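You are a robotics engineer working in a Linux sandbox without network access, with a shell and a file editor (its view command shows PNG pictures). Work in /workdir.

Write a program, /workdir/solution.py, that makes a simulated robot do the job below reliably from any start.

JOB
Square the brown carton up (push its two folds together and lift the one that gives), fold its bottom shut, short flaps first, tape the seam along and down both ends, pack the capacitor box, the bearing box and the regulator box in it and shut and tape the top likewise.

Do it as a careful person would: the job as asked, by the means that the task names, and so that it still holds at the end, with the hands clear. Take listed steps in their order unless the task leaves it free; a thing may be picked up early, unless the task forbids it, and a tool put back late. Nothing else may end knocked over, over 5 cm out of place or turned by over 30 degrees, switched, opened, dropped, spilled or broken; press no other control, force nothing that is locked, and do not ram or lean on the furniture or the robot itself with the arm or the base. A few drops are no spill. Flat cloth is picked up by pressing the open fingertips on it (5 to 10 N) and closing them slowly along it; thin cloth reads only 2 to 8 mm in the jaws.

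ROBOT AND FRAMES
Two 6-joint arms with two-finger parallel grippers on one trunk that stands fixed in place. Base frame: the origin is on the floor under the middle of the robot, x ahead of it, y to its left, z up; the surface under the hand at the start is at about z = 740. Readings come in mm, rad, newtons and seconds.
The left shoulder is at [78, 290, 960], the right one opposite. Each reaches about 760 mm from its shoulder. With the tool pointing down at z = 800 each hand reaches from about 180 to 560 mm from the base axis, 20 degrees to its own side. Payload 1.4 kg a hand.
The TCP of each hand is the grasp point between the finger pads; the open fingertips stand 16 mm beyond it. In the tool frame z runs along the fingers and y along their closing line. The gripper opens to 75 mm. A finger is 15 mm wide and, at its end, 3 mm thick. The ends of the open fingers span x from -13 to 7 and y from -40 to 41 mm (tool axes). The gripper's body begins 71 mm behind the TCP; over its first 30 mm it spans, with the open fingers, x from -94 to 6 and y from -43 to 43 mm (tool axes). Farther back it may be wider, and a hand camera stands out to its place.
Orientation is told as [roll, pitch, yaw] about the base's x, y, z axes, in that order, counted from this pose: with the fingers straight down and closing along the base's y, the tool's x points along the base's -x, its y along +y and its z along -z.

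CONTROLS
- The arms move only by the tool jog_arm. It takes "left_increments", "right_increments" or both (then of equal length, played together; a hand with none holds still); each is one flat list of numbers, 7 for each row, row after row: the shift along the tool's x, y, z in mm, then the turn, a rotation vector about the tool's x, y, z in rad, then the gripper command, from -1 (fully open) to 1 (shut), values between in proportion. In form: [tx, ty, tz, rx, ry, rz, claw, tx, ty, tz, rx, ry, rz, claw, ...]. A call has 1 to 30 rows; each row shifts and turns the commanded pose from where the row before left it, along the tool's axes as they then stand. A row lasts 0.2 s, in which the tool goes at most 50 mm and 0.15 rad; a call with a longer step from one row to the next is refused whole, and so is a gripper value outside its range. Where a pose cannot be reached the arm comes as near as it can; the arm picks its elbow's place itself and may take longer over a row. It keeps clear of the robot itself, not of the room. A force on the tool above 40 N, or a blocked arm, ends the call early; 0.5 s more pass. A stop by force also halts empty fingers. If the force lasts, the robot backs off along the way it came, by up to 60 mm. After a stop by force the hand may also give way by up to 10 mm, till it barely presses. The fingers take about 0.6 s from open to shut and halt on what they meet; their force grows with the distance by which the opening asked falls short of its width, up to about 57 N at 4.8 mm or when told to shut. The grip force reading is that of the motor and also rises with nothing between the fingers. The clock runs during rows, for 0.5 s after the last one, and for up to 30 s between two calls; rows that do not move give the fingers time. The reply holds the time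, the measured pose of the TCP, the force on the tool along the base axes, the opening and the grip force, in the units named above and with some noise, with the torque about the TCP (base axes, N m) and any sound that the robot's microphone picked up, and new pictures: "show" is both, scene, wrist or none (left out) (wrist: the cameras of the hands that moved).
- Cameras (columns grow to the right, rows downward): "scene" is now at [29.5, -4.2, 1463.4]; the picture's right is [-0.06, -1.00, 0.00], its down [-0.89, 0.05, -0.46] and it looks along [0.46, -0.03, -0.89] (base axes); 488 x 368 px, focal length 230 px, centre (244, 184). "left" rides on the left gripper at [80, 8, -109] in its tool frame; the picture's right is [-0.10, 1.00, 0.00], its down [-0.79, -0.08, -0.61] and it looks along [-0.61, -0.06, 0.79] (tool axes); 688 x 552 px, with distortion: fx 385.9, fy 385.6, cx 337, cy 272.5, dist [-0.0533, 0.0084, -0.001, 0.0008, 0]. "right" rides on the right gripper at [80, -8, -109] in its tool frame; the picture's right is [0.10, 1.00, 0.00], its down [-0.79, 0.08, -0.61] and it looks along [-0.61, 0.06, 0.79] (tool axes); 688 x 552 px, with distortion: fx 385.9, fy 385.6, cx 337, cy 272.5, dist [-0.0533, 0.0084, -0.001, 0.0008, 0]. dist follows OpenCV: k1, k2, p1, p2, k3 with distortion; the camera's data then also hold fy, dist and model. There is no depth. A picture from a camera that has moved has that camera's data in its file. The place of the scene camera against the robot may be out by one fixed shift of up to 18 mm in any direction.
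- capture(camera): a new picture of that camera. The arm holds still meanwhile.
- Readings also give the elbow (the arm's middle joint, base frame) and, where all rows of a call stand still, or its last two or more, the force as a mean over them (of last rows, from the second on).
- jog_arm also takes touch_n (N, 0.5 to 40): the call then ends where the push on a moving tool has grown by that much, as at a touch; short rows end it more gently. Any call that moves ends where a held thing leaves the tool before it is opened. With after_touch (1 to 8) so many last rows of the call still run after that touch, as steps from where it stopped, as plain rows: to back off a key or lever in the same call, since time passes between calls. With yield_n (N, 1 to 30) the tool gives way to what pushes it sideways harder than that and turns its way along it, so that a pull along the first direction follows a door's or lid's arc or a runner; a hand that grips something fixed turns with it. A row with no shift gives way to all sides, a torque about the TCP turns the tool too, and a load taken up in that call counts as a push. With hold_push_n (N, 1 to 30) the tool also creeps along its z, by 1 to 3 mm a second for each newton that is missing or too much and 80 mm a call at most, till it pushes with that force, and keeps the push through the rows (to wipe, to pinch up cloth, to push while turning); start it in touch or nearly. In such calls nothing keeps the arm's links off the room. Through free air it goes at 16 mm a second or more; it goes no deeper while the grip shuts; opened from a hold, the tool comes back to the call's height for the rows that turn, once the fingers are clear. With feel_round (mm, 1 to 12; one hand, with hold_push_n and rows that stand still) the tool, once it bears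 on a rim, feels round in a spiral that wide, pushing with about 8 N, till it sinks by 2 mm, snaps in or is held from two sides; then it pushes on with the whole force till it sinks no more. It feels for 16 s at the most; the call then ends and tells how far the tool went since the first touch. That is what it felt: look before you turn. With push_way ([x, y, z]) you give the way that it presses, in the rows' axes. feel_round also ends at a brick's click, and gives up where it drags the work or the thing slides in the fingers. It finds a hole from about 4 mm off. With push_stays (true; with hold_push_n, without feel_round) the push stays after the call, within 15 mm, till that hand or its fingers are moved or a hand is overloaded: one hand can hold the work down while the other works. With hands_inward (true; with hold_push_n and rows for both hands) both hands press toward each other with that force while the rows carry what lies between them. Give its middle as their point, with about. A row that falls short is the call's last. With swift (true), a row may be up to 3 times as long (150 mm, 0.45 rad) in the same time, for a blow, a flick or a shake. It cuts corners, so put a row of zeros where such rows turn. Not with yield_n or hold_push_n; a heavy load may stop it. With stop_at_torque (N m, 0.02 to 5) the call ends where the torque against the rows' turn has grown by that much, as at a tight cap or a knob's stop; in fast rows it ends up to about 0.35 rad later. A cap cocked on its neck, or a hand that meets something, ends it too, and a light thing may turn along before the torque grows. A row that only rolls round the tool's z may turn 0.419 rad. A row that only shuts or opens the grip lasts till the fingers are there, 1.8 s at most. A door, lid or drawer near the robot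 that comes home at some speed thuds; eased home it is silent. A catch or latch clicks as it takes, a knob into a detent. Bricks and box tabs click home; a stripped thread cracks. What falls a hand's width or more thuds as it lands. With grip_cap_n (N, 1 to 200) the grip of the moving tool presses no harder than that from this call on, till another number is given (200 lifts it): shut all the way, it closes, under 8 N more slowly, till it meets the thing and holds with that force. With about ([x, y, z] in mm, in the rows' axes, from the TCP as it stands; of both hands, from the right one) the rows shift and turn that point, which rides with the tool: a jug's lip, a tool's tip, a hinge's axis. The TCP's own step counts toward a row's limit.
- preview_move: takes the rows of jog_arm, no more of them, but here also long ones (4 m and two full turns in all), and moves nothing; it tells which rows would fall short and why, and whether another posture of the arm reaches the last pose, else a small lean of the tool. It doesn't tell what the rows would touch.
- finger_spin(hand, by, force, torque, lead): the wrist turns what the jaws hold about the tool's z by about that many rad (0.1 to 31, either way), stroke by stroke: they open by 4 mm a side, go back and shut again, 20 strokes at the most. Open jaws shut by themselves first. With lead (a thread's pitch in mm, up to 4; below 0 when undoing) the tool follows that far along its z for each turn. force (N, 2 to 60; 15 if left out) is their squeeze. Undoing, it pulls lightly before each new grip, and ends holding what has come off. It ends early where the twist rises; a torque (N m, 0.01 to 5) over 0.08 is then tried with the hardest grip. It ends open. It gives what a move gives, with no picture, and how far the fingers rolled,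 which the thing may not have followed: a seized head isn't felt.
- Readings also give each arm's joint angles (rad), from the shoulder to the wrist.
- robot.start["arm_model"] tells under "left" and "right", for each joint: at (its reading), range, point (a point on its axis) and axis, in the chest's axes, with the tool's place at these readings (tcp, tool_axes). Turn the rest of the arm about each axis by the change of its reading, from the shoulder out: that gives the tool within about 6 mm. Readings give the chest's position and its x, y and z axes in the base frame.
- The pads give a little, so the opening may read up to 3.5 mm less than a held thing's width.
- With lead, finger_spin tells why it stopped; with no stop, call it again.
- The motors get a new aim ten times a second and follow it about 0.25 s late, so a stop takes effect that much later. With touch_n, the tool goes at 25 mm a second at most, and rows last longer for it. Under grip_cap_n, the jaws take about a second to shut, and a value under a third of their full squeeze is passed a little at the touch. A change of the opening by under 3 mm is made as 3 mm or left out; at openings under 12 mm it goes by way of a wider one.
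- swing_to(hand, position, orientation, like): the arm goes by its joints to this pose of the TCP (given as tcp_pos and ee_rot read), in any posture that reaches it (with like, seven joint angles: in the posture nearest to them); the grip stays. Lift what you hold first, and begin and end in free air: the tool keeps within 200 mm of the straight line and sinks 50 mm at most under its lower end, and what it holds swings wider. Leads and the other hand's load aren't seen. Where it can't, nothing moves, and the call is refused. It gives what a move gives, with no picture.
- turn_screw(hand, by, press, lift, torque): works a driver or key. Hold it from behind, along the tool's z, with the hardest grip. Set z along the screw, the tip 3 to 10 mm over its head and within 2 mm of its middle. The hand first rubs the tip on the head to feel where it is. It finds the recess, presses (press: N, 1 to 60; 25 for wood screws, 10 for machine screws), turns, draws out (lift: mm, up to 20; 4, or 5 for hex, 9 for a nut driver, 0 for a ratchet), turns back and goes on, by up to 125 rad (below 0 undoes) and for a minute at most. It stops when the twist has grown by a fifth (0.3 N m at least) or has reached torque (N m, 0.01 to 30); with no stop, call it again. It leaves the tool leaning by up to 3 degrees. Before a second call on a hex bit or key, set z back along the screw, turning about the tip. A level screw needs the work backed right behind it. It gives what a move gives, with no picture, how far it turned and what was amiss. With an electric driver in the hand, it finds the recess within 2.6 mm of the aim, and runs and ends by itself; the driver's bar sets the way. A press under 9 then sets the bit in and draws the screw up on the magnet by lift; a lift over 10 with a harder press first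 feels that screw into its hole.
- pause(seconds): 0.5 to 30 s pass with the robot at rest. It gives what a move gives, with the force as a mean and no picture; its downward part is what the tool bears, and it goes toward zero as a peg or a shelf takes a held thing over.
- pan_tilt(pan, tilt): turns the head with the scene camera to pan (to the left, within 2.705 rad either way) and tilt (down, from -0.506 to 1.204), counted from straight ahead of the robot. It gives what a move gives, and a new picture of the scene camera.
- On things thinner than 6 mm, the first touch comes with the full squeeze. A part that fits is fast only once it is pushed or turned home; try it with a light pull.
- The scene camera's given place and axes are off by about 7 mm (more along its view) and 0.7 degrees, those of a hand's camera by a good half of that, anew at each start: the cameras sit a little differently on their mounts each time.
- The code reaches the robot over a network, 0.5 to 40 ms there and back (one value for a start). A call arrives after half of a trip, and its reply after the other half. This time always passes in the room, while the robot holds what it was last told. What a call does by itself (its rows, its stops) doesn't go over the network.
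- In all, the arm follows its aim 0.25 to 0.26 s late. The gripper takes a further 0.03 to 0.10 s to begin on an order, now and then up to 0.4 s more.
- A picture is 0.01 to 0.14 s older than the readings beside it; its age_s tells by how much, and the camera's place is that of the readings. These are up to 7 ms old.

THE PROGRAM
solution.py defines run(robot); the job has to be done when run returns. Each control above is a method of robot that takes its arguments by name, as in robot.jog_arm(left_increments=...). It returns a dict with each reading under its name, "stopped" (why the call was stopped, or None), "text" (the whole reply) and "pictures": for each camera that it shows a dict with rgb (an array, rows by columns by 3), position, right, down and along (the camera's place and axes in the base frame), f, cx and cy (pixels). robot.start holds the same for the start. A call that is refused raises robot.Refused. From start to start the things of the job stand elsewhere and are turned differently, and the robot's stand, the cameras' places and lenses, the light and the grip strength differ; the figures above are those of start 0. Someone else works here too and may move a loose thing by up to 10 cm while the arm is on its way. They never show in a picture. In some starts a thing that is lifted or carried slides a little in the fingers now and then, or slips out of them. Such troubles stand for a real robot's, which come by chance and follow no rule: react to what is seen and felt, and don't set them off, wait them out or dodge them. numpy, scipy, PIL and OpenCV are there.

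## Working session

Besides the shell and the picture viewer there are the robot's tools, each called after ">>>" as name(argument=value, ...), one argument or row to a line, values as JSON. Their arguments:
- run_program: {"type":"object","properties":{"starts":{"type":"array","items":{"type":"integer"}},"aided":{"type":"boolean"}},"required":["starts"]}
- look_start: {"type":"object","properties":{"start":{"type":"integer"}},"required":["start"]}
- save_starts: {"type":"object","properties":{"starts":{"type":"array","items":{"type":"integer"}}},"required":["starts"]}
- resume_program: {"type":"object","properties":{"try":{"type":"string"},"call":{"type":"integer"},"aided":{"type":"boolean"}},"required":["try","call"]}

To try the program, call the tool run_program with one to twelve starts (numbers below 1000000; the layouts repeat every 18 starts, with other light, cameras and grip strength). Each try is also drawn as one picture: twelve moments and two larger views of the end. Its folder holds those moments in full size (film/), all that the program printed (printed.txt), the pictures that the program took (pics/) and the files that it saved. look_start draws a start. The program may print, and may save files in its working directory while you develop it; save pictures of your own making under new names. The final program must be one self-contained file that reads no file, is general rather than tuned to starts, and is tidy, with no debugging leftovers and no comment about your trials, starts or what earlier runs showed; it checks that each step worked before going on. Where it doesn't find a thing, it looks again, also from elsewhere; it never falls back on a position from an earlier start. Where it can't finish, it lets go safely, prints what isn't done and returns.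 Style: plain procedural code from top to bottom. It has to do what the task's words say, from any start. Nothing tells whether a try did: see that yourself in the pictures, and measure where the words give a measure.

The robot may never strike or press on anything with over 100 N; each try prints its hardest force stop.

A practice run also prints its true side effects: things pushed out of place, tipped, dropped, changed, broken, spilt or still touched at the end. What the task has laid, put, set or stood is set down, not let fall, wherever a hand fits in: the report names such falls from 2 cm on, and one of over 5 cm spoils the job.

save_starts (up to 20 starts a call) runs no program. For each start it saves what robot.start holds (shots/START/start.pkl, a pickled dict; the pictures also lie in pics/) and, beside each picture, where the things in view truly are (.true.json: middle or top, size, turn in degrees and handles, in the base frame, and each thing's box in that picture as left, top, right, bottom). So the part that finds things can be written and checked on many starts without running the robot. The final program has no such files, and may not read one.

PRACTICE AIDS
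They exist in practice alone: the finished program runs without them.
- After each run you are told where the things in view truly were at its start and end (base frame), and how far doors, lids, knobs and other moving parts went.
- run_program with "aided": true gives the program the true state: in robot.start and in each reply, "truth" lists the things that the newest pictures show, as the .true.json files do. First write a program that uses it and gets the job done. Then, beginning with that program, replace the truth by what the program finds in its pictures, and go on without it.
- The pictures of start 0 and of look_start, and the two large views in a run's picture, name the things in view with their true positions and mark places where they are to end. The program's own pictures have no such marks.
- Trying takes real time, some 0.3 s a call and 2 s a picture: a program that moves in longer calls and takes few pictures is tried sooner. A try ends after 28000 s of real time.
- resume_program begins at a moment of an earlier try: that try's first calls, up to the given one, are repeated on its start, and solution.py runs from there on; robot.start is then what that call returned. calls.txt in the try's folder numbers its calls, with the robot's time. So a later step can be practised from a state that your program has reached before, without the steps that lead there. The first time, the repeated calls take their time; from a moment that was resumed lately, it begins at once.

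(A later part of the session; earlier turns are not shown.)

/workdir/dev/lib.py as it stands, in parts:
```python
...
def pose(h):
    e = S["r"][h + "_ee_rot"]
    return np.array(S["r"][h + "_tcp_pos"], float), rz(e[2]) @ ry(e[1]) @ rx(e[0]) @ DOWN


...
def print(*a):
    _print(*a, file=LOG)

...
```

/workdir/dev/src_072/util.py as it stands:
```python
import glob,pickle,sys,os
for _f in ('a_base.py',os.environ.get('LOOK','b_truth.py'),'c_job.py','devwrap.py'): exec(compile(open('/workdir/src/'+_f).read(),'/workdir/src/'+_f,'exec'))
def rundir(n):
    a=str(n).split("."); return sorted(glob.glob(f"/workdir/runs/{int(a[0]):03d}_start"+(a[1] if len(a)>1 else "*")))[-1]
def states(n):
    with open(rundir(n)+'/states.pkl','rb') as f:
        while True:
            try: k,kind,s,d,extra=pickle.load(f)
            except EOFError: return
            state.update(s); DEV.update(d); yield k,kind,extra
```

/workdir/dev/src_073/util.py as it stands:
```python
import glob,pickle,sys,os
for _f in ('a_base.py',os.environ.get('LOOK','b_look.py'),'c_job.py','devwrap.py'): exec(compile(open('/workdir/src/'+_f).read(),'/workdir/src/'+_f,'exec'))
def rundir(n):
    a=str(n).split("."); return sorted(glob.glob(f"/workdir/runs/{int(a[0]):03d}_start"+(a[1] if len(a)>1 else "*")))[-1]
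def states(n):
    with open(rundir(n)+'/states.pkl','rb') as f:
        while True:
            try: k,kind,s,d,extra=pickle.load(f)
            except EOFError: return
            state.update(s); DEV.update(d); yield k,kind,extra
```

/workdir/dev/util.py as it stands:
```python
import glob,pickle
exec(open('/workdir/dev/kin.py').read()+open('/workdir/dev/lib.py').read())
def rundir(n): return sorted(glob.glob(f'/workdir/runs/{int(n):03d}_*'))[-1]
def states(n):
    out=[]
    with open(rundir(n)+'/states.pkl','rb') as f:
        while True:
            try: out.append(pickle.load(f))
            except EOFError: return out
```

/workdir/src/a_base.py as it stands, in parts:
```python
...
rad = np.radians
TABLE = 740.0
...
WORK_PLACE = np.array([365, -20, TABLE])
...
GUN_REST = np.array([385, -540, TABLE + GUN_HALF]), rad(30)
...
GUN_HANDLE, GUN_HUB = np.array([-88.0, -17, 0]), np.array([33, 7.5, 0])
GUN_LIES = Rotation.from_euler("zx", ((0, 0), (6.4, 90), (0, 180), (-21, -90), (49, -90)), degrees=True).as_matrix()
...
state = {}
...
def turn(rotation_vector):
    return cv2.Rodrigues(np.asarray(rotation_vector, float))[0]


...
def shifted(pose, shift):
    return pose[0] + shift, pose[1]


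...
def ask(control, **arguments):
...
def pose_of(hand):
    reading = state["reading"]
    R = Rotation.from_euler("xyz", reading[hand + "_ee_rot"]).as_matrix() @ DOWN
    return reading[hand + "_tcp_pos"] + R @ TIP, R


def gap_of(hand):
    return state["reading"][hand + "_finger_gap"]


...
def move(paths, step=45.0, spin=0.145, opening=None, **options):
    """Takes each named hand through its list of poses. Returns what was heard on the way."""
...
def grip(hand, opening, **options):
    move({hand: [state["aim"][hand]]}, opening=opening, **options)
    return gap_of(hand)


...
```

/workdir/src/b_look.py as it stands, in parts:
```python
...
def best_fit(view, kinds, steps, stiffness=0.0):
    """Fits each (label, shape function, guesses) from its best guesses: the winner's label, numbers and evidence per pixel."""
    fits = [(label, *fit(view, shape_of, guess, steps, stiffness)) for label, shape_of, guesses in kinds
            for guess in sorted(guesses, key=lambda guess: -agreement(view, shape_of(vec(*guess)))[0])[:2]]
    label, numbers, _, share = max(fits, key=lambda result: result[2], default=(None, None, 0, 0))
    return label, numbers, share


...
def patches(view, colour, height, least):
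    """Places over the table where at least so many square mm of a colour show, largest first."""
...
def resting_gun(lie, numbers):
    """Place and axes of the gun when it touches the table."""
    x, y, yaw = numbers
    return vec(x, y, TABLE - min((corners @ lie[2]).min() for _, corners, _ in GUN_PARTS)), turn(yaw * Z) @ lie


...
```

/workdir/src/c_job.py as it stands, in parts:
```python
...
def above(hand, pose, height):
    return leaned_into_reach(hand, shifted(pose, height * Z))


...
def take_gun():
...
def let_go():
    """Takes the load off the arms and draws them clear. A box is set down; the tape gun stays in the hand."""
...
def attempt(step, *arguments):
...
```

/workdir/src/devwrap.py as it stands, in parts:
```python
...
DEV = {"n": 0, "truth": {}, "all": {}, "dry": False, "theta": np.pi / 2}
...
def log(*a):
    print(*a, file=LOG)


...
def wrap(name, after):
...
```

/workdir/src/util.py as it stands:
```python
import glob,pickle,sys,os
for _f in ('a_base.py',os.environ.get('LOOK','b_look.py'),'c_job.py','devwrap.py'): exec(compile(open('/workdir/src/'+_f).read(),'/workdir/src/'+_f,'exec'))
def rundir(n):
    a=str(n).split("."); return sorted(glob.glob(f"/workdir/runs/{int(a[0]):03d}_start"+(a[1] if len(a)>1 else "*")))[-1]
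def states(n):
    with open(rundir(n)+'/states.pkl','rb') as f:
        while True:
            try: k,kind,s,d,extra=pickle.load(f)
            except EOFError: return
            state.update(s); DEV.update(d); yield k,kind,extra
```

```bash
cd /workdir/src; cp -r /workdir/src /workdir/dev/src_077; ./sub b_look.py <<'E'
    handles = list(itertools.product(patches(view, "red", TABLE + 35, 900), rad(np.arange(-180, 180, 10))))
...
    return resting_gun(lie, numbers) if share > 0.25 else None
===>
    kinds = []
    for lie in GUN_LIES:
        handle = resting_gun(lie, (0, 0, 0))[0] + lie @ GUN_HANDLE
        guesses = [(*(place - turn(yaw * Z) @ handle)[:2], yaw) for place in patches(view, "red", handle[2], 900)
                   for yaw in rad(np.arange(-180, 180, 10))]
        kinds.append((lie, partial(resting_gun_shape, view, lie), guesses))
    lie, numbers, share = best_fit(view, kinds, (8, 8, 0.1))
    return resting_gun(lie, numbers) if share > 0.14 else None
E
./sub c_job.py <<'E'
            move({hand: [above(hand, shifted(pose, -30 * pose[1][:, 2]), 50)]})
===>
            move({hand: [above(hand, shifted(pose, -30 * pose[1][:, 2]), 50)]})
            grip(hand, 75)
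E
./sub dry.py <<'E'
def tape_shows(): return True
===>
def tape_shows(): return True
def feel_far_wall(): return 0
E
cat > /tmp/drop.py <<'E'
def gun_truth():
    t=DEV['all']['red tape gun']; return [t['centre'],t['yaw'],t['tilt'],'' if 'red tape gun' in DEV['truth'] else 'old']
for _n in ('tip_gun','shift_gun','roll_gun_over'):
    wrap(_n,lambda r,*a,_n=_n: log('   ',DEV['n'],_n,*gun_truth()))
def drops():
    rng=np.random.default_rng(int(abs(DEV['all']['red tape gun']['centre'][0])))
    state['carton'].update(at=WORK_PLACE)
    try:
      for i in range(N_DROPS):
        attempt(bring_gun,GUN_REST)
        global gun_rising
        full=gun_rising; k=rng.integers(5,13)
        gun_rising=lambda pose: full(pose)[:k]
        take_gun(); gun_rising=full
        grip('right',75); ask('pause',seconds=1); del state['gun in hand']; let_go()
        log(DEV['n'],'dropped at',k,*gun_truth())
      attempt(return_gun)
    except RuntimeError as e: raise ValueError(e)
STEPS=[STEPS[0],('drops',drops)]; N_DROPS=6
E
../l 075.38 | grep -v ' roll ' | tail -30 | cut -c1-200; ./mk
```

```text
 371 == pack the capacitor box t=578 real=594 | w=87 [358 -19 793] yaw -69
 378 held capacitor box [0 -5 0]
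 384 down [1.8 -0.1 8.1] | w=87 br=95 [358 -19 792] yaw -69 cap [-9 -19 -16] 1/18
 391 spread | w=87 br=94 [358 -19 792] yaw -69 cap [-13 -28 -45] 14/4
 395 == pack the bearing box t=610 real=617 | w=87 [358 -18 792] yaw -69 cap [-13 -28 -45] 14/3
 402 held bearing box [-1 -5 0]
 408 down [0.6 -2.7 0.9] | w=87 br=94 [358 -19 792] yaw -69 cap [-13 -28 -45] 14/3 bea [-1 -31 15] -0/1
 415 spread | w=87 br=94 [361 -19 792] yaw -69 cap [-14 -28 -54] 4/3 bea [-3 -34 50] -2/0
 419 == pack the regulator box t=641 real=639 | w=87 [361 -18 792] yaw -69 cap [-14 -28 -54] 4/3 bea [-2 -34 50] -2/0
 426 held regulator box [0 -5 1]
 432 down [-0.2 -2.1 3.2] | w=87 br=94 [361 -19 792] yaw -69 cap [-14 -28 -54] 4/3 reg [-2 -21 0] 0/3
 437 == fold the short flaps of the top t=665 real=663 | w=87 [361 -18 792] yaw -69 cap [-14 -28 -54] 4/3 reg [-1 -24 -1] 0/3 bea [-2 -35 50] -2/0
 446 offset right [-3 -11 -3] [-5 5 2] 0.93 [375 -30]
 460 folded right 175 | w=87 br=94 tb=-4 tr=172 [375 -29 792] yaw -89 cap [-14 -28 -54] 4/3 reg [-0 -24 -1] -0/3 bea [-3 -34 49] -2/0
 473 offset left [-1 -8 2] [-3 1 -1] 0.92 [370 -16]
 487 folded left 184 | w=87 br=94 tb=-5 tl=172 tr=95 [370 -16 792] yaw -87 cap [-11 -28 -54] 4/3 reg [-5 -24 -3] 4/3
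 491 == take the tape gun for the top t=738 real=780 | w=87 tl=93 [369 -16 792] yaw -87
 497 gun held [14 1 -1]
 ## 498 ['stopped in row 26 (right hand): the held thing left the tool; the commanded pose is now the measured one']
 498 !! what was held slipped out of the fingers | w=87 tl=93 [369 -16 792] yaw -87
 v gun 507 unseen
 v gun 509 unseen
 v gun 513 f386 [27 113 -20 -44] [0 0 -1] [537.0, -438.0, 789.0] 162.0 90
 513 !! the tape gun was moved | w=87 tl=93 tr=95 [369 -16 792] yaw -87
 v gun 523 unseen
 v gun 525 unseen
 v gun 529 f386 [-11 57 1 -18] [0.4 -0.9 0 ] [537.0, -438.0, 789.0] 162.0 90
 529 !! the tape gun was moved | w=87 tl=93 tr=95 [369 -16 792] yaw -87
require:297 < gun_offset:634 < lead_gun:1031 < shift_gun:1054 < bring_gun:1074 < take_gun:1126 < attempt:1428 RuntimeError('the tape gun was moved')
 529 failed | w=87 tl=93 tr=95 [369 -16 792] yaw -87
clear the work place/lyi {'leaf': (7, 4, 'left')}
square the carton up/lyi {'table': (-13, 30, 'left')}
stand the carton bottom up/lyi {'pole': (-2, 33, 'right')}
fold the near long flap of the bottom/inv {'pole': (35, 107, 'left')}
tape the bottom/inv {'reach': (-9, 154, 'right[ 1.   0.4  2.9 -1.6  2.4 -1.1]'), 'pole': (28, 145, 'right')}
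lay the tape gun down after the bottom/inv {'guncarton': (31, 177, 'right')}
slide the carton back after the bottom/inv {'reach': (2, 185, 'right[-0.2  0.8  1.1  1.5  0.9 -0.8]')}
stand the carton upright/lyi {'pole': (15, 193, 'right')}
fold the near long flap of the top/upr {'pole': (34, 314, 'left')}
tape the top/upr {'reach': (-61, 360, 'right[ 0.6  0.7  3.1 -2.1  1.9 -0.9]'), 'pole': (-18, 356, 'right')}
slide the carton back after the top/upr {'reach': (3, 388, 'right[-0.2  1.   1.   1.5  1.  -0.8]'), 'leaf': (24, 388, 'right')}
dry end 396 calls 662 s 
```

>>> run_program(
  starts=[42,43,44,45],
  aided=true,
)

```text
start 42: the program ran to its end; ended at 339 s after 227 calls; force stops 0; side effects: pk gun is still touched; picture: runs/078_start42/film.png
truly, at the start (base frame, mm): brown carton middle [375.0, -150.0, 742.0], turned -81.0 degrees; capacitor box middle [348.0, 160.0, 758.0], turned -73.0 degrees; brown carton inside top [331.0, -157.0, 818.0], turned -81.0 degrees; bearing box middle [414.0, 45.0, 754.0], turned 22.0 degrees; regulator box middle [502.0, 148.0, 762.0], turned 177.0 degrees; brown carton front bottom flap middle [287.0, -164.0, 742.0], turned to 0.0 degrees (shut 90.0, open 0.0); brown carton left wall middle [369.0, -115.0, 748.0], turned to 2.0 degrees (shut 90.0, open 0.0); brown carton left bottom flap middle [285.0, -129.0, 748.0], turned to 0.0 degrees (shut 90.0, open 0.0); brown carton back wall middle [399.0, -298.0, 751.0], turned to 178.0 degrees (shut 90.0, open 0.0); brown carton back bottom flap middle [311.0, -312.0, 751.0], turned to 0.0 degrees (shut 90.0, open 0.0); brown carton front top flap middle [463.0, -135.0, 742.0], turned to 0.0 degrees (shut 90.0, open 0.0); brown carton left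 top flap middle [453.0, -101.0, 748.0], turned to 0.0 degrees (shut 90.0, open 0.0); brown carton back top flap middle [487.0, -283.0, 751.0], turned to 0.0 degrees (shut 90.0, open 0.0); carton leaflet middle [707.0, -111.0, 873.0], turned -91.0 degrees
truly, at the end (base frame, mm): brown carton middle [302.0, -35.0, 866.0], turned -100.0 degrees; capacitor box middle [308.0, 390.0, 758.0], turned -6.0 degrees; brown carton inside top [378.0, -48.0, 911.0], turned -100.0 degrees; bearing box middle [415.0, 324.0, 754.0], turned -6.0 degrees; regulator box middle [302.0, 286.0, 762.0], turned 175.0 degrees; red tape gun middle [464.0, -534.0, 935.0], turned 34.0 degrees; brown carton left bottom flap middle [397.0, 58.0, 951.0], turned to 1.0 degrees (shut 90.0, open 0.0); brown carton left wall middle [397.0, 58.0, 866.0], turned to 87.3 degrees (shut 90.0, open 0.0); brown carton right bottom flap middle [365.0, -126.0, 903.0], turned to 105.5 degrees (shut 90.0, open 0.0); brown carton left top flap middle [397.0, 59.0, 782.0], turned to -1.3 degrees (shut 90.0, open 0.0); brown carton front bottom flap middle [301.0, -35.0, 955.0], turned to -1.4 degrees (shut 90.0, open 0.0); brown carton back bottom flap middle [453.0, -69.0, 955.0], turned to -1.2 degrees (shut 90.0, open 0.0)
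truly, parts that move: brown carton front bottom flap turns from 90 (shut) to 0 (open) degrees: 0 at the start, -6.3 to 1.2 on the way, -1.4 at the end; brown carton left wall turns from 90 (shut) to 0 (open) degrees: 2 at the start, 2 to 135 on the way, 87.3 at the end; brown carton left bottom flap turns from 90 (shut) to 0 (open) degrees: 0 at the start, 0 to 6.9 on the way, 1 at the end; brown carton back wall turns from 90 (shut) to 0 (open) degrees: 178 at the start, 45 to 178 on the way, 92.7 at the end; brown carton back bottom flap turns from 90 (shut) to 0 (open) degrees: 0 at the start, -6.2 to 5.8 on the way, -1.2 at the end; brown carton front top flap turns from 90 (shut) to 0 (open) degrees: 0 at the start, 0 to 5.4 on the way, 1.5 at the end; brown carton left top flap turns from 90 (shut) to 0 (open) degrees: 0 at the start, -2.1 to 3.7 on the way, -1.3 at the end; brown carton back top flap turns from 90 (shut) to 0 (open) degrees: 0 at the start, -1 to 0.7 on the way, -0.3 at the end

start 43: the program ran to its end; ended at 284 s after 191 calls; force stops 0; side effects: none; picture: runs/078_start43/film.png
truly, at the start (base frame, mm): brown carton middle [340.0, -215.0, 742.0], turned -99.0 degrees; capacitor box middle [398.0, 137.0, 758.0], turned -139.0 degrees; brown carton inside top [296.0, -208.0, 818.0], turned -99.0 degrees; bearing box middle [274.0, 27.0, 754.0], turned -77.0 degrees; regulator box middle [506.0, 126.0, 762.0], turned 81.0 degrees; brown carton left wall middle [346.0, -180.0, 748.0], turned to 2.0 degrees (shut 90.0, open 0.0); brown carton left bottom flap middle [262.0, -166.0, 748.0], turned to 0.0 degrees (shut 90.0, open 0.0); brown carton front bottom flap middle [253.0, -200.0, 742.0], turned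 to 0.0 degrees (shut 90.0, open 0.0); brown carton left top flap middle [430.0, -194.0, 748.0], turned to 0.0 degrees (shut 90.0, open 0.0); brown carton front top flap middle [428.0, -229.0, 742.0], turned to 0.0 degrees (shut 90.0, open 0.0); brown carton back wall middle [316.0, -363.0, 751.0], turned to 178.0 degrees (shut 90.0, open 0.0); brown carton back bottom flap middle [228.0, -348.0, 751.0], turned to 0.0 degrees (shut 90.0, open 0.0); brown carton back top flap middle [404.0, -377.0, 751.0], turned to 0.0 degrees (shut 90.0, open 0.0); carton leaflet middle [719.0, -250.0, 873.0], turned -90.0 degrees; red tape gun middle [354.0, -616.0, 769.0], turned 10.0 degrees
truly, at the end (base frame, mm): brown carton middle [286.0, -14.0, 866.0], turned -92.0 degrees; capacitor box middle [277.0, 280.0, 758.0], turned -179.0 degrees; brown carton inside top [363.0, -16.0, 911.0], turned -92.0 degrees; bearing box middle [438.0, 279.0, 754.0], turned 1.0 degrees; regulator box middle [359.0, 347.0, 762.0], turned -179.0 degrees; red tape gun middle [354.0, -616.0, 769.0], turned 10.0 degrees; brown carton left wall middle [366.0, 92.0, 866.0], turned to 87.4 degrees (shut 90.0, open 0.0); brown carton left bottom flap middle [363.0, 54.0, 911.0], turned to 93.7 degrees (shut 90.0, open 0.0); brown carton left top flap middle [366.0, 92.0, 782.0], turned to 0.3 degrees (shut 90.0, open 0.0); brown carton front bottom flap middle [285.0, -14.0, 955.0], turned to -1.0 degrees (shut 90.0, open 0.0); brown carton back bottom flap middle [439.0, -25.0, 955.0], turned to 0.1 degrees (shut 90.0, open 0.0)
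truly, parts that move: brown carton left wall turns from 90 (shut) to 0 (open) degrees: 2 at the start, 2 to 134.3 on the way, 87.4 at the end; brown carton left bottom flap turns from 90 (shut) to 0 (open) degrees: 0 at the start, 0 to 172 on the way, 93.7 at the end; brown carton front bottom flap turns from 90 (shut) to 0 (open) degrees: 0 at the start, -8.7 to 3.8 on the way, -1 at the end; brown carton left top flap turns from 90 (shut) to 0 (open) degrees: 0 at the start, 0 to 0.3 on the way, 0.3 at the end; brown carton front top flap turns from 90 (shut) to 0 (open) degrees: 0 at the start, -5.4 to 1.7 on the way, -0.5 at the end; brown carton back wall turns from 90 (shut) to 0 (open) degrees: 178 at the start, 45.7 to 178 on the way, 92.6 at the end; brown carton back bottom flap turns from 90 (shut) to 0 (open) degrees: 0 at the start, -5.9 to 0.1 on the way, 0.1 at the end; brown carton back top flap turns from 90 (shut) to 0 (open) degrees: 0 at the start, 0 to 0.6 on the way, 0.3 at the end

start 44: the program ran to its end; ended at 397 s after 279 calls; force stops 0; side effects: none; picture: runs/078_start44/film.png
truly, at the start (base frame, mm): brown carton middle [539.0, -193.0, 742.0], turned -103.0 degrees; capacitor box middle [351.0, -29.0, 758.0], turned 142.0 degrees; brown carton inside top [496.0, -183.0, 818.0], turned -103.0 degrees; bearing box middle [372.0, 69.0, 754.0], turned 58.0 degrees; regulator box middle [543.0, 102.0, 762.0], turned -100.0 degrees; brown carton front bottom flap middle [453.0, -173.0, 742.0], turned to 0.0 degrees (shut 90.0, open 0.0); brown carton back bottom flap middle [418.0, -319.0, 751.0], turned to 0.0 degrees (shut 90.0, open 0.0); brown carton left bottom flap middle [464.0, -140.0, 748.0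], turned to 0.0 degrees (shut 90.0, open 0.0); brown carton right bottom flap middle [414.0, -354.0, 744.0], turned to -0.0 degrees (shut 90.0, open 0.0); brown carton back wall middle [505.0, -339.0, 751.0], turned to 178.0 degrees (shut 90.0, open 0.0); brown carton left wall middle [547.0, -159.0, 748.0], turned to 2.0 degrees (shut 90.0, open 0.0)
truly, at the end (base frame, mm): brown carton middle [303.0, -20.0, 866.0], turned -91.0 degrees; capacitor box middle [510.0, 293.0, 758.0], turned 180.0 degrees; brown carton inside top [380.0, -21.0, 911.0], turned -91.0 degrees; bearing box middle [442.0, 286.0, 754.0], turned 179.0 degrees; regulator box middle [325.0, 276.0, 762.0], turned -1.0 degrees; red tape gun middle [541.0, -646.0, 769.0], turned 31.0 degrees; brown carton left bottom flap middle [365.0, 43.0, 951.0], turned to 10.9 degrees (shut 90.0, open 0.0); brown carton left wall middle [369.0, 49.0, 866.0], turned to 56.5 degrees (shut 90.0, open 0.0); brown carton front bottom flap middle [300.0, -20.0, 955.0], turned to -4.1 degrees (shut 90.0, open 0.0); brown carton left top flap middle [370.0, 50.0, 782.0], turned to -1.4 degrees (shut 90.0, open 0.0)
truly, parts that move: brown carton front bottom flap turns from 90 (shut) to 0 (open) degrees: 0 at the start, -11.9 to 2.3 on the way, -4.1 at the end; brown carton back bottom flap turns from 90 (shut) to 0 (open) degrees: 0 at the start, -6.1 to 7.5 on the way, -2.5 at the end; brown carton left bottom flap turns from 90 (shut) to 0 (open) degrees: 0 at the start, 0 to 32.4 on the way, 10.9 at the end; brown carton right bottom flap turns from 90 (shut) to 0 (open) degrees: -0 at the start, -0 to 41.4 on the way, 8.3 at the end; brown carton back wall turns from 90 (shut) to 0 (open) degrees: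 178 at the start, 45 to 178 on the way, 123.5 at the end; brown carton left wall turns from 90 (shut) to 0 (open) degrees: 2 at the start, 2 to 135 on the way, 56.5 at the end; brown carton back top flap turns from 90 (shut) to 0 (open) degrees: 0 at the start, -1.1 to 4.5 on the way, 0.2 at the end; brown carton front top flap turns from 90 (shut) to 0 (open) degrees: 0 at the start, -1.8 to 6.5 on the way, 0.5 at the end

start 45: the program ran to its end; ended at 49 s after 42 calls; force stops 0; side effects: none; picture: runs/078_start45/film.png
truly, at the start (base frame, mm): brown carton middle [476.0, -199.0, 742.0], turned -76.0 degrees; capacitor box middle [268.0, -6.0, 758.0], turned -163.0 degrees; brown carton inside top [433.0, -210.0, 818.0], turned -76.0 degrees; bearing box middle [277.0, -84.0, 754.0], turned -130.0 degrees; regulator box middle [531.0, 12.0, 762.0], turned -88.0 degrees; brown carton front bottom flap middle [390.0, -221.0, 742.0], turned to 0.0 degrees (shut 90.0, open 0.0); brown carton left bottom flap middle [385.0, -186.0, 748.0], turned to 0.0 degrees (shut 90.0, open 0.0); brown carton back bottom flap middle [428.0, -366.0, 751.0], turned to 0.0 degrees (shut 90.0, open 0.0); brown carton left wall middle [467.0, -165.0, 748.0], turned to 2.0 degrees (shut 90.0, open 0.0); brown carton back wall middle [514.0, -344.0, 751.0], turned to 178.0 degrees (shut 90.0, open 0.0); brown carton left top flap middle [550.0, -144.0, 748.0], turned to 0.0 degrees (shut 90.0, open 0.0); brown carton front top flap middle [562.0, -177.0, 742.0], turned to 0.0 degrees (shut 90.0, open 0.0); brown carton back top flap middle [600.0, -322.0, 751.0], turned to 0.0 degrees (shut 90.0, open 0.0); red tape gun middle [365.0, -667.0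, 769.0], turned 16.0 degrees; carton leaflet middle [740.0, -175.0, 873.0], turned -82.0 degrees
truly, at the end (base frame, mm): brown carton middle [476.0, -199.0, 742.0], turned -76.0 degrees; capacitor box middle [268.0, -6.0, 758.0], turned -163.0 degrees; brown carton inside top [433.0, -210.0, 818.0], turned -76.0 degrees; bearing box middle [277.0, -84.0, 754.0], turned -130.0 degrees; regulator box middle [531.0, 12.0, 762.0], turned -88.0 degrees; brown carton left top flap middle [550.0, -144.0, 748.0], turned to 0.0 degrees (shut 90.0, open 0.0); brown carton left wall middle [467.0, -165.0, 748.0], turned to 2.0 degrees (shut 90.0, open 0.0); brown carton front top flap middle [562.0, -177.0, 742.0], turned to 0.0 degrees (shut 90.0, open 0.0); brown carton left bottom flap middle [385.0, -186.0, 748.0], turned to 0.0 degrees (shut 90.0, open 0.0); carton leaflet middle [740.0, -175.0, 873.0], turned -82.0 degrees; brown carton front bottom flap middle [390.0, -221.0, 742.0], turned to 0.0 degrees (shut 90.0, open 0.0); red tape gun middle [365.0, -667.0, 769.0], turned 16.0 degrees; brown carton back top flap middle [600.0, -322.0, 751.0], turned to 0.0 degrees (shut 90.0, open 0.0); brown carton back wall middle [514.0, -344.0, 751.0], turned to 178.0 degrees (shut 90.0, open 0.0); brown carton right bottom flap middle [440.0, -399.0, 744.0], turned to -0.0 degrees (shut 90.0, open 0.0); brown carton back bottom flap middle [428.0, -366.0, 751.0], turned to 0.0 degrees (shut 90.0, open 0.0)
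truly, parts that move: brown carton front bottom flap turns from 90 (shut) to 0 (open) degrees: 0 at the start, 0 to 0 on the way, 0 at the end; brown carton left bottom flap turns from 90 (shut) to 0 (open) degrees: 0 at the start, 0 to 0 on the way, 0 at the end; brown carton back bottom flap turns from 90 (shut) to 0 (open) degrees: 0 at the start, 0 to 0 on the way, 0 at the end; brown carton left wall turns from 90 (shut) to 0 (open) degrees: 2 at the start, 2 to 2 on the way, 2 at the end; brown carton back wall turns from 90 (shut) to 0 (open) degrees: 178 at the start, 178 to 178 on the way, 178 at the end; brown carton left top flap turns from 90 (shut) to 0 (open) degrees: 0 at the start, 0 to 0 on the way, 0 at the end; brown carton front top flap turns from 90 (shut) to 0 (open) degrees: 0 at the start, 0 to 0 on the way, 0 at the end; brown carton back top flap turns from 90 (shut) to 0 (open) degrees: 0 at the start, 0 to 0 on the way, 0 at the end
```

```bash
cd /workdir/src; ../l 078 | grep -v ' roll ' | cut -c1-200
```

```text
#### 078_start42
 0 == find the things t=0 real=0 | w=2 [387 -224 746] yaw -81
 13 == clear the work place t=13 real=11 | w=2 [387 -224 747] yaw -81
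 20 !! the capacitor box was missed | w=2 [387 -224 746] yaw -81
 37 held regulator box [0 -1 1]
 46 held capacitor box [-2 -1 0]
 55 held bearing box [0 0 0]
 61 == square the carton up t=82 real=62 | w=2 [387 -224 747] yaw -81
 78 == stand the carton bottom up t=120 real=97 | w=75 [418 -79 816] yaw -93
 85 tipped | w=72 bb=6 [363 -125 867] yaw -92
 89 == fold the short flaps of the bottom t=142 real=115 | w=72 [363 -125 866] yaw -92
 98 offset right [-7 9 2] [-0 -2 6] 0.91 [366 -66]
 112 folded right 45 1 | w=112 bf=-6 br=21 [367 -5 866] yaw -96
 125 offset left [-1 -0 0] [-0 2 -2] 0.94 [370 -37]
 143 folded left 166 1 | w=22 bb=-3 bl=3 br=4 tf=4 tl=-2 [317 -89 866] yaw -92
 v carton 148 inverted [2 6 -6 8]
 156 offset right [-13 9 1] [4 -2 5] 0.89 [363 -67]
 174 folded right 171 1 | w=85 bf=-5 br=149 tf=5 [369 -43 866] yaw -97
 178 == take the tape gun for the bottom t=259 real=264 | w=87 br=106 [373 -37 866] yaw -95
 202 gun held [7 2 -0]
 204 == fold the far long flap of the bottom t=309 real=316 | w=87 br=106 [372 -37 866] yaw -95
 209 !! the long flap was missed | w=87 br=106 [377 -52 866] yaw -100
 218 !! the left hand cannot reach [490 85 1017] | w=87 br=106 [377 -52 866] yaw -100
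 227 !! the left hand cannot reach [490 85 1017] | w=87 br=106 [377 -52 866] yaw -100
route:254 < crease_long_flap:1013 < attempt:1462 RuntimeError('the left hand cannot reach [490 85 1017]')
 227 failed | w=87 br=106 [377 -52 866] yaw -100
#### 078_start43
 0 == find the things t=0 real=0 | w=2 [328 -289 746] yaw -99
 13 == clear the work place t=14 real=12 | w=2 [328 -289 746] yaw -99
 v capacitor box 16 f386 [21 -25 -2] (75, 36, 36)
 19 !! the capacitor box was missed | w=2 [328 -289 746] yaw -99
 35 held capacitor box [1 -1 0]
 44 held regulator box [0 0 1]
 v bearing box 50 f386 [1 -15 -1] (50, 40, 28)
 53 held bearing box [1 0 0]
 59 == square the carton up t=78 real=56 | w=2 [328 -289 746] yaw -99
 76 == stand the carton bottom up t=117 real=92 | w=73 [429 -87 816] yaw -90
 83 tipped | w=71 [366 -124 873] yaw -92 tilt [1 -86 4]
 87 == fold the short flaps of the bottom t=140 real=110 | w=71 [369 -125 866] yaw -92
 96 offset right [-6 12 -2] [-2 -4 2] 0.93 [362 -51]
 113 folded right 169 1 | w=83 br=158 tf=2 [357 -37 866] yaw -94
 126 offset left [2 -6 -3] [-1 -3 -2] 0.94 [361 -26]
 132 folded left 1 13 | w=87 bf=3 bl=2 br=107 tf=-4 [351 -28 876] yaw -93 tilt [-0 -82 8]
 145 offset left [3 -6 -3] [-1 -2 -2] 0.94 [361 -21]
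 158 folded left 175 13 | w=92 bf=-9 bl=172 br=91 [362 -13 867] yaw -92
 162 == take the tape gun for the bottom t=244 real=237 | w=87 bl=94 [362 -20 866] yaw -92
 v gun 165 f386 [23 -41 0 3] [0 0 -1] [354.0, -616.0, 769.0] 10.0 0
 165 !! the tape gun was moved | w=87 bl=94 [362 -20 866] yaw -92
 v gun 178 f386 [24 -41 0 3] [0 0 -1] [354.0, -616.0, 769.0] 10.0 0
 178 !! the tape gun was moved | w=87 bl=94 [362 -20 866] yaw -92
 v gun 191 f386 [24 -41 0 3] [0 0 -1] [354.0, -616.0, 769.0] 10.0 0
 191 !! the tape gun was moved | w=87 bl=94 [362 -20 866] yaw -92
require:297 < gun_offset:637 < lead_gun:1044 < shift_gun:1067 < bring_gun:1106 < take_gun:1158 < attempt:1462 RuntimeError('the tape gun was moved')
 191 failed | w=87 bl=94 [362 -20 866] yaw -92
#### 078_start44
 0 == find the things t=0 real=0 | w=2 [522 -266 746] yaw -103
 13 == clear the work place t=14 real=12 | w=2 [522 -267 746] yaw -103
 20 held regulator box [-3 0 1]
 ## 21 ['stopped in row 2 (left hand): the held thing left the tool; the commanded pose is now the measured one']
 23 !! what was held slipped out of the fingers | w=2 [522 -267 746] yaw -103
 v regulator box 34 f419 [3 -4 0] (70, 45, 50)
 40 held regulator box [-4 1 1]
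 49 held bearing box [-1 -2 0]
 ## 50 ['stopped in row 2 (left hand): the held thing left the tool; the commanded pose is now the measured one']
 52 !! what was held slipped out of the fingers | w=2 [522 -267 746] yaw -103
 v bearing box 63 f419 [-4 -7 2] (40, 28, 50)
 68 held bearing box [-1 0 0]
 78 held capacitor box [0 -1 0]
 84 == square the carton up t=116 real=79 | w=2 [522 -267 746] yaw -103
 101 == stand the carton bottom up t=156 real=118 | w=75 [408 -86 816] yaw -93
 108 tipped | w=71 bb=8 [371 -122 869] yaw -88
 112 == fold the short flaps of the bottom t=177 real=136 | w=70 [370 -122 866] yaw -89
 121 offset right [-3 2 -2] [0 3 3] 0.93 [362 -54]
 137 folded right 54 1 | w=123 bf=-7 br=15 [358 20 866] yaw -91
 150 offset left [-6 4 1] [3 3 -2] 0.94 [377 -30]
 165 folded left 150 1 | w=16 bf=-6 bl=7 tf=2 [321 -89 866] yaw -90
 v carton 170 inverted [4 2 -5 8]
 v carton 176 inverted [9 18 -1 -14]
 178 offset right [-19 -7 8] [-1 0 16] 0.92 [379 -31]
 191 folded right 193 1 | w=72 bb=-3 br=16 tf=2 [369 -48 874] yaw -91 tilt [0 -84 6]
 204 offset left [-13 8 3] [-5 4 -4] 0.86 [374 -46]
 215 folded left 49 5 | w=67 bb=-3 bf=-12 bl=32 br=14 tb=4 [377 -57 866] yaw -92
 228 offset left [-12 12 3] [-2 3 -0] 0.91 [376 -46]
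 246 folded left 169 1 | w=22 bb=-5 bf=-7 bl=9 br=6 tf=5 tl=-3 [331 -90 866] yaw -90
 250 == take the tape gun for the bottom t=360 real=362 | w=56 bf=-4 bl=11 br=8 [367 -62 866] yaw -91
 v gun 253 f386 [58 5 0 0] [0 0 -1] [541.0, -646.0, 769.0] 31.0 0
 253 !! the tape gun was moved | w=56 bf=-4 bl=11 [367 -62 866] yaw -91
 v gun 266 f386 [53 4 0 1] [0 0 -1] [541.0, -646.0, 769.0] 31.0 0
 266 !! the tape gun was moved | w=56 bf=-4 bl=11 [367 -62 866] yaw -91
 v gun 279 f386 [55 4 0 1] [0 0 -1] [541.0, -646.0, 769.0] 31.0 0
 279 !! the tape gun was moved | w=56 bf=-4 bl=11 [367 -62 866] yaw -91
require:297 < gun_offset:637 < lead_gun:1044 < shift_gun:1067 < bring_gun:1106 < take_gun:1158 < attempt:1462 RuntimeError('the tape gun was moved')
 279 failed | w=56 bf=-4 bl=11 [367 -62 866] yaw -91
#### 078_start45
 0 == find the things t=0 real=0 | w=2 [495 -271 746] yaw -75
 13 == clear the work place t=14 real=13 | w=2 [495 -271 746] yaw -75
 16 !! the left hand cannot reach [528 14 812] | w=2 [495 -271 746] yaw -76
 29 !! the left hand cannot reach [528 13 812] | w=2 [495 -271 746] yaw -76
 42 !! the left hand cannot reach [528 14 812] | w=2 [495 -271 746] yaw -76
leaned_into_reach:143 < above:690 < take_box:718 < clear_work_place:766 < attempt:1462 RuntimeError('the left hand cannot reach [528 14 812]')
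 42 failed | w=2 [495 -271 746] yaw -76
```

```bash
cd /workdir/src; ./fl 078.42 97-112 right; echo; ./fl 078.44 120-137 right; echo; ./fl 078.43 95-106 right;  echo; ./fl 078.43 125-133 left
```

```text
97 in/across/up [-34. -15.  58.] r 67 a -31 F [ 3. -2.  1.] hold [-75. -82.] w 73 yaw -95 bf=-2
99 in/across/up [ -1. -28.  62.] r 62 a -1 F [ 2. -1. -0.] hold [-61. -85.] w 83 yaw -95 bf=-2
100 in/across/up [  7. -29.  63.] r 63 a 7 F [ 4. -4.  2.] hold [-50. -87.] w 91 yaw -95 br=9 bf=-2
101 in/across/up [  8. -30.  61.] r 61 a 8 F [ 1. -4.  1.] hold [-41. -87.] w 98 yaw -95 br=16 bf=-2
102 in/across/up [  9. -21.  60.] r 61 a 8 F [ 0. -6.  2.] hold [-32. -85.] w 104 yaw -95 br=20 bf=-3
103 in/across/up [  6. -16.  55.] r 56 a 6 F [ 1. -8.  2.] hold [-28. -84.] w 107 yaw -95 br=20 bf=-4 tf=3
104 in/across/up [10. -4. 55.] r 55 a 10 F [  0. -11.   3.] hold [-26. -84.] w 108 yaw -96 br=20 bf=-4 tf=3
105 in/across/up [10. -2. 54.] r 55 a 11 F [ 1. -9.  4.] hold [-23. -83.] w 109 yaw -96 br=21 bf=-5 tf=3
106 in/across/up [12.  4. 51.] r 52 a 13 F [  2. -11.   4.] hold [-21. -83.] w 110 yaw -96 br=21 bf=-5 tf=2
107 in/across/up [10.  7. 44.] r 45 a 13 F [  2. -13.   4.] hold [-19. -83.] w 111 yaw -96 br=21 bf=-6 tf=2
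108 in/across/up [12. 10. 43.] r 45 a 16 F [  1. -14.   6.] hold [-19. -83.] w 112 yaw -96 br=21 bf=-6
109 in/across/up [12. 10. 43.] r 45 a 15 F [  1. -14.   7.] hold [-18. -83.] w 112 yaw -96 br=21 bf=-6
110 in/across/up [12. 10. 43.] r 45 a 15 F [  1. -15.   7.] hold [-18. -83.] w 112 yaw -96 br=21 bf=-6
111 in/across/up [12. 10. 43.] r 45 a 15 F [  1. -15.   6.] hold [-18. -83.] w 112 yaw -96 br=21 bf=-6
112 in/across/up [12. 10. 43.] r 45 a 15 F [  0. -14.   6.] hold [-18. -83.] w 112 yaw -96 br=21 bf=-6

120 in/across/up [-31. -16.  64.] r 71 a -26 F [ 3. -1.  2.] hold [-70. -72.] w 70 yaw -91 bf=-3
122 in/across/up [ -8. -25.  62.] r 63 a -7 F [ 2. -0.  2.] hold [-51. -76.] w 85 yaw -91 bf=-3
123 in/across/up [  0. -25.  62.] r 62 a 0 F [ 5. -2.  2.] hold [-40. -78.] w 93 yaw -91 br=10 bf=-3
124 in/across/up [ -7. -20.  60.] r 61 a -6 F [ 2. -5.  1.] hold [-20. -75.] w 108 yaw -91 br=14 bf=-2
125 in/across/up [-10. -11.  54.] r 55 a -11 F [ 1. -6.  1.] hold [-11. -71.] w 115 yaw -91 br=14 bf=-4 tf=2
126 in/across/up [-8. -2. 50.] r 51 a -9 F [-2. -8.  1.] hold [ -9. -70.] w 117 yaw -92 br=15 bf=-5 tf=2
127 in/across/up [-8. -1. 50.] r 50 a -9 F [-1. -8.  1.] hold [ -6. -69.] w 119 yaw -91 br=15 bf=-5
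128 in/across/up [-6. -0. 49.] r 49 a -8 F [ -1. -10.   3.] hold [ -5. -69.] w 119 yaw -91 br=15 bf=-6
129 in/across/up [-7.  0. 48.] r 48 a -8 F [ -2. -14.   5.] hold [ -3. -69.] w 120 yaw -91 br=15 bf=-6
130 in/across/up [-4.  5. 44.] r 44 a -5 F [ -2. -10.   5.] hold [ -2. -69.] w 121 yaw -91 br=15 bf=-6
131 in/across/up [-3.  8. 40.] r 40 a -4 F [  1. -11.   6.] hold [ -2. -69.] w 121 yaw -91 br=15 bf=-6
132 in/across/up [-1. 10. 37.] r 37 a -2 F [  0. -12.   7.] hold [ -1. -69.] w 122 yaw -91 br=15 bf=-6
133 in/across/up [-1.  9. 36.] r 36 a -2 F [  1. -13.   8.] hold [ -1. -68.] w 123 yaw -91 br=15 bf=-6
134 in/across/up [-1.  9. 36.] r 36 a -2 F [  2. -13.   8.] hold [ -0. -68.] w 123 yaw -91 br=15 bf=-7
135 in/across/up [-1. 10. 35.] r 35 a -2 F [ -1. -12.   7.] hold [ -0. -68.] w 123 yaw -91 br=15 bf=-7
136 in/across/up [-1. 10. 35.] r 35 a -2 F [ -0. -14.   9.] hold [ -0. -68.] w 123 yaw -91 br=15 bf=-7
137 in/across/up [-1. 10. 35.] r 35 a -1 F [ -1. -13.   8.] hold [ -0. -68.] w 123 yaw -91 br=15 bf=-7

95 in/across/up [-34. -22.  60.] r 69 a -30 F [ 4. -2.  2.] hold [-70. -71.] w 70 yaw -90 
97 in/across/up [  4. -34.  58.] r 58 a 4 F [ 0. -2.  1.] hold [-59. -74.] w 79 yaw -90 br=3
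98 in/across/up [ 10. -34.  59.] r 60 a 10 F [ 0. -3.  0.] hold [-45. -77.] w 89 yaw -90 br=10
99 in/across/up [ 19. -38.  56.] r 59 a 19 F [-1. -4.  1.] hold [-43. -77.] w 90 yaw -90 br=19
100 in/across/up [ 31. -37.  54.] r 62 a 30 F [-3. -5. -1.] hold [-43. -77.] w 91 yaw -90 br=30
101 in/across/up [ 40. -38.  47.] r 62 a 40 F [-2. -4.  2.] hold [-41. -77.] w 92 yaw -89 br=40
102 in/across/up [ 48. -38.  38.] r 62 a 51 F [-2. -4.  4.] hold [-40. -78.] w 92 yaw -89 br=53
103 in/across/up [ 55. -35.  27.] r 61 a 64 F [-3. -3.  4.] hold [-39. -77.] w 92 yaw -89 br=69
104 in/across/up [ 59. -31.  13.] r 61 a 77 F [ 2. -2.  5.] hold [-40. -77.] w 92 yaw -89 br=85
105 in/across/up [ 63. -24.  -2.] r 63 a 92 F [ 0. -0.  4.] hold [-40. -76.] w 92 yaw -89 br=102
106 in/across/up [ 70. -20. -21.] r 73 a 106 F [-2.  0.  3.] hold [-47. -76.] w 87 yaw -90 br=116

125 in/across/up [-56. -32.  63.] r 84 a -42 F [4. 1. 1.] hold [ 44. -73.] w 87 yaw -92 bf=4 br=107
127 in/across/up [-10. -31.  64.] r 65 a -9 F [-0.  1.  0.] hold [ 44. -73.] w 87 yaw -92 bf=4 br=107
128 in/across/up [ -3. -30.  55.] r 56 a -4 F [-1.  7.  0.] hold [ 43. -73.] w 87 yaw -92 bl=2 bf=4 br=107
129 in/across/up [ -3. -26.  55.] r 55 a -3 F [-1.  8. -2.] hold [ 43. -77.] w 87 yaw -92 bl=2 bf=4 br=107
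130 in/across/up [ -2. -27.  56.] r 56 a -2 F [ 5. 10.  2.] hold [ 43. -81.] w 87 yaw -93 bl=2 bf=4 br=107
131 in/across/up [ -1. -29.  57.] r 57 a -1 F [ 4. 12.  1.] hold [ 42. -85.] w 87 yaw -93 bl=2 bf=3 br=107 tf=-4
132 in/across/up [ -1. -38.  55.] r 55 a -1 F [ 5. 15.  2.] hold [ 42. -85.] w 87 yaw -93 bl=2 bf=3 br=107 tf=-4
133 in/across/up [-58. -54.  84.] r 102 a -35 F [-0. -0. -1.] hold [ 43. -85.] w 87 yaw -92 bf=-5 br=107
```

```bash
cd /workdir/runs; python3 -c "
import cv2,numpy as np
f=['078_start42/c0098_right.png','078_start44/c0121_right.png','078_start43/c0126_left.png','078_start42/c0016_left.png','078_start43/c0016_left.png','078_start44/c0253_right.png']
I=[cv2.resize(cv2.imread(x),(459,368)) for x in f]
cv2.imwrite('../pics/s.png',np.vstack([np.hstack(I[:3]),np.hstack(I[3:])]))"
```

```text
(no output)
```

View /workdir/pics/s.png

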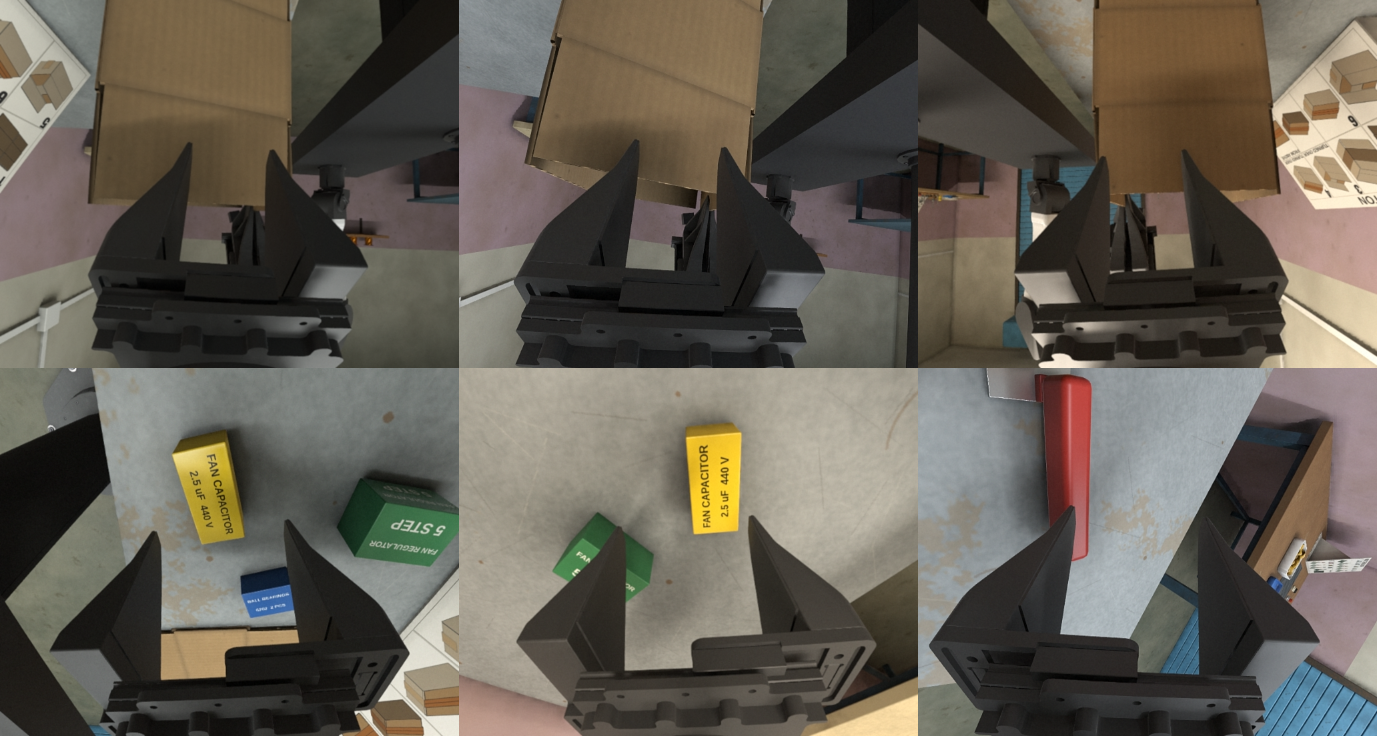

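```bash
cd /workdir/src; cat > /tmp/a.py <<'E'
exec(open('/workdir/src/util.py').read())
for run,a,b in (('78.42',15,22),('78.43',15,21),('78.45',15,17)):
  for k,kind,extra in states(run):
    if a<=k<=b and kind!='step':
        t=DEV['all']['capacitor box' if run!='78.45' else 'regulator box']; p,R=pose_of('left')
        print(run,k,kind,p.round(),R[:,2].round(2)*10,'gap',gap_of('left'),state['reading']['left_finger_force'],np.round(state['reading']['left_ft_force']),t['centre'],t['yaw'],t.get('tilt'),np.round(state['reading']['left_joint angles'],2), state['boxes']['capacitor box'][0].round())
E
python3 /tmp/a.py
```

```text
78.42 15 jog_arm [351. 156. 817.] [  0.1  -0.1 -10. ] gap 74.9 0.1 [-0.  1.  1.] [348.0, 160.0, 758.0] -73.0 0 [ 0.6  0.4  0.   1.9  0.8  1.6 -0.7] [347. 161. 740.]
78.42 16 capture [351. 156. 817.] [  0.1  -0.1 -10. ] gap 74.9 0.1 [-0.  1.  1.] [348.0, 160.0, 758.0] -73.0 0 [ 0.6  0.4  0.   1.9  0.8  1.6 -0.7] [347. 161. 740.]
78.42 17 jog_arm [350. 145. 776.] [  0.2  -0.1 -10. ] gap 60.8 0.0 [-2.  1.  9.] [398.0, 135.0, 758.0] -74.0 0 [ 0.6  0.6  0.   1.9  0.7  1.6 -0.6] [344. 150. 740.]
78.42 18 jog_arm [350. 146. 773.] [  0.4   0.2 -10. ] gap 60.8 0.1 [-2. -1. 18.] [398.0, 135.0, 758.0] -74.0 0 [ 0.6  0.6  0.   1.9  0.6  1.6 -0.6] [344. 150. 740.]
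78.42 19 jog_arm [351. 145. 770.] [  0.6   0.4 -10. ] gap 60.4 0.1 [-3. -2. 26.] [399.0, 135.0, 757.0] -74.0 0 [ 0.6  0.6  0.   1.9  0.6  1.6 -0.6] [344. 150. 740.]
78.42 20 jog_arm [371. 151. 772.] [ 1.5  0.6 -9.9] gap 0.0 2.7 [-0.  0. 24.] [400.0, 135.0, 757.0] -75.0 0 [ 0.6  0.6  0.   1.9  0.6  1.7 -0.6] [344. 150. 740.]
78.42 21 jog_arm [371. 151. 772.] [ 1.5  0.6 -9.9] gap 0.0 3.3 [-1.  0. 24.] [400.0, 135.0, 757.0] -75.0 0 [ 0.6  0.6  0.   1.9  0.6  1.7 -0.6] [344. 150. 740.]
78.42 22 jog_arm [372. 151. 772.] [ 1.5  0.6 -9.9] gap 0.0 2.5 [-1. -0. 25.] [400.0, 135.0, 757.0] -75.0 0 [ 0.6  0.6  0.   1.9  0.6  1.7 -0.6] [344. 150. 740.]
78.43 15 jog_arm [404. 138. 819.] [  0.1  -0.1 -10. ] gap 74.9 0.0 [ 1. -0.  2.] [372.0, 177.0, 758.0] -137.0 0 [0.3 0.6 0.  1.6 0.9 1.6 1.1] [398. 136. 740.]
78.43 16 capture [404. 138. 819.] [  0.1  -0.1 -10. ] gap 74.9 0.0 [ 1. -0.  2.] [370.0, 180.0, 758.0] -137.0 0 [0.3 0.6 0.  1.6 0.9 1.6 1.1] [398. 136. 740.]
78.43 17 jog_arm [399. 156. 763.] [  0.1  -0.1 -10. ] gap 61.1 0.1 [ 0. -1.  1.] [352.0, 207.0, 758.0] -134.0 0 [0.3 0.7 0.  1.8 0.7 1.6 1. ] [391. 155. 740.]
78.43 18 jog_arm [395. 158. 758.] [  0.1  -0.  -10. ] gap 61.1 0.1 [2. 0. 2.] [352.0, 207.0, 758.0] -134.0 0 [0.3 0.7 0.  1.8 0.7 1.6 1. ] [391. 155. 740.]
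78.43 19 jog_arm [393. 158. 756.] [  0.1  -0.  -10. ] gap 0.0 34.4 [-1. -1.  0.] [352.0, 207.0, 758.0] -134.0 0 [0.3 0.7 0.  1.8 0.7 1.6 1. ] [391. 155. 740.]
78.43 20 jog_arm [393. 158. 756.] [  0.1  -0.  -10. ] gap 0.0 33.7 [-1. -0.  1.] [352.0, 207.0, 758.0] -134.0 0 [0.3 0.7 0.  1.8 0.7 1.6 1. ] [391. 155. 740.]
78.43 21 jog_arm [393. 158. 756.] [  0.1  -0.  -10. ] gap 0.0 33.4 [1. 0. 1.] [352.0, 207.0, 758.0] -134.0 0 [0.3 0.7 0.  1.8 0.7 1.6 1. ] [391. 155. 740.]
78.45 15 jog_arm [533.  -2. 833.] [ 0.5 -5.2 -8.5] gap 74.9 0.1 [ 5. -2.  1.] [531.0, 12.0, 762.0] -88.0 0 [ 0.5  1.1  0.   0.8  1.   1.1 -1. ] [267.  -6. 740.]
78.45 16 capture [533.  -2. 833.] [ 0.5 -5.2 -8.5] gap 74.9 0.1 [ 5. -2.  1.] [531.0, 12.0, 762.0] -88.0 0 [ 0.5  1.1  0.   0.8  1.   1.1 -1. ] [267.  -6. 740.]
78.45 17 jog_arm [532.  -2. 831.] [ 0.4 -5.2 -8.5] gap 74.9 0.1 [ 0. -0.  2.] [531.0, 12.0, 762.0] -88.0 0 [ 0.5  1.1  0.   0.8  1.   1.1 -1. ] [267.  -6. 740.]
```

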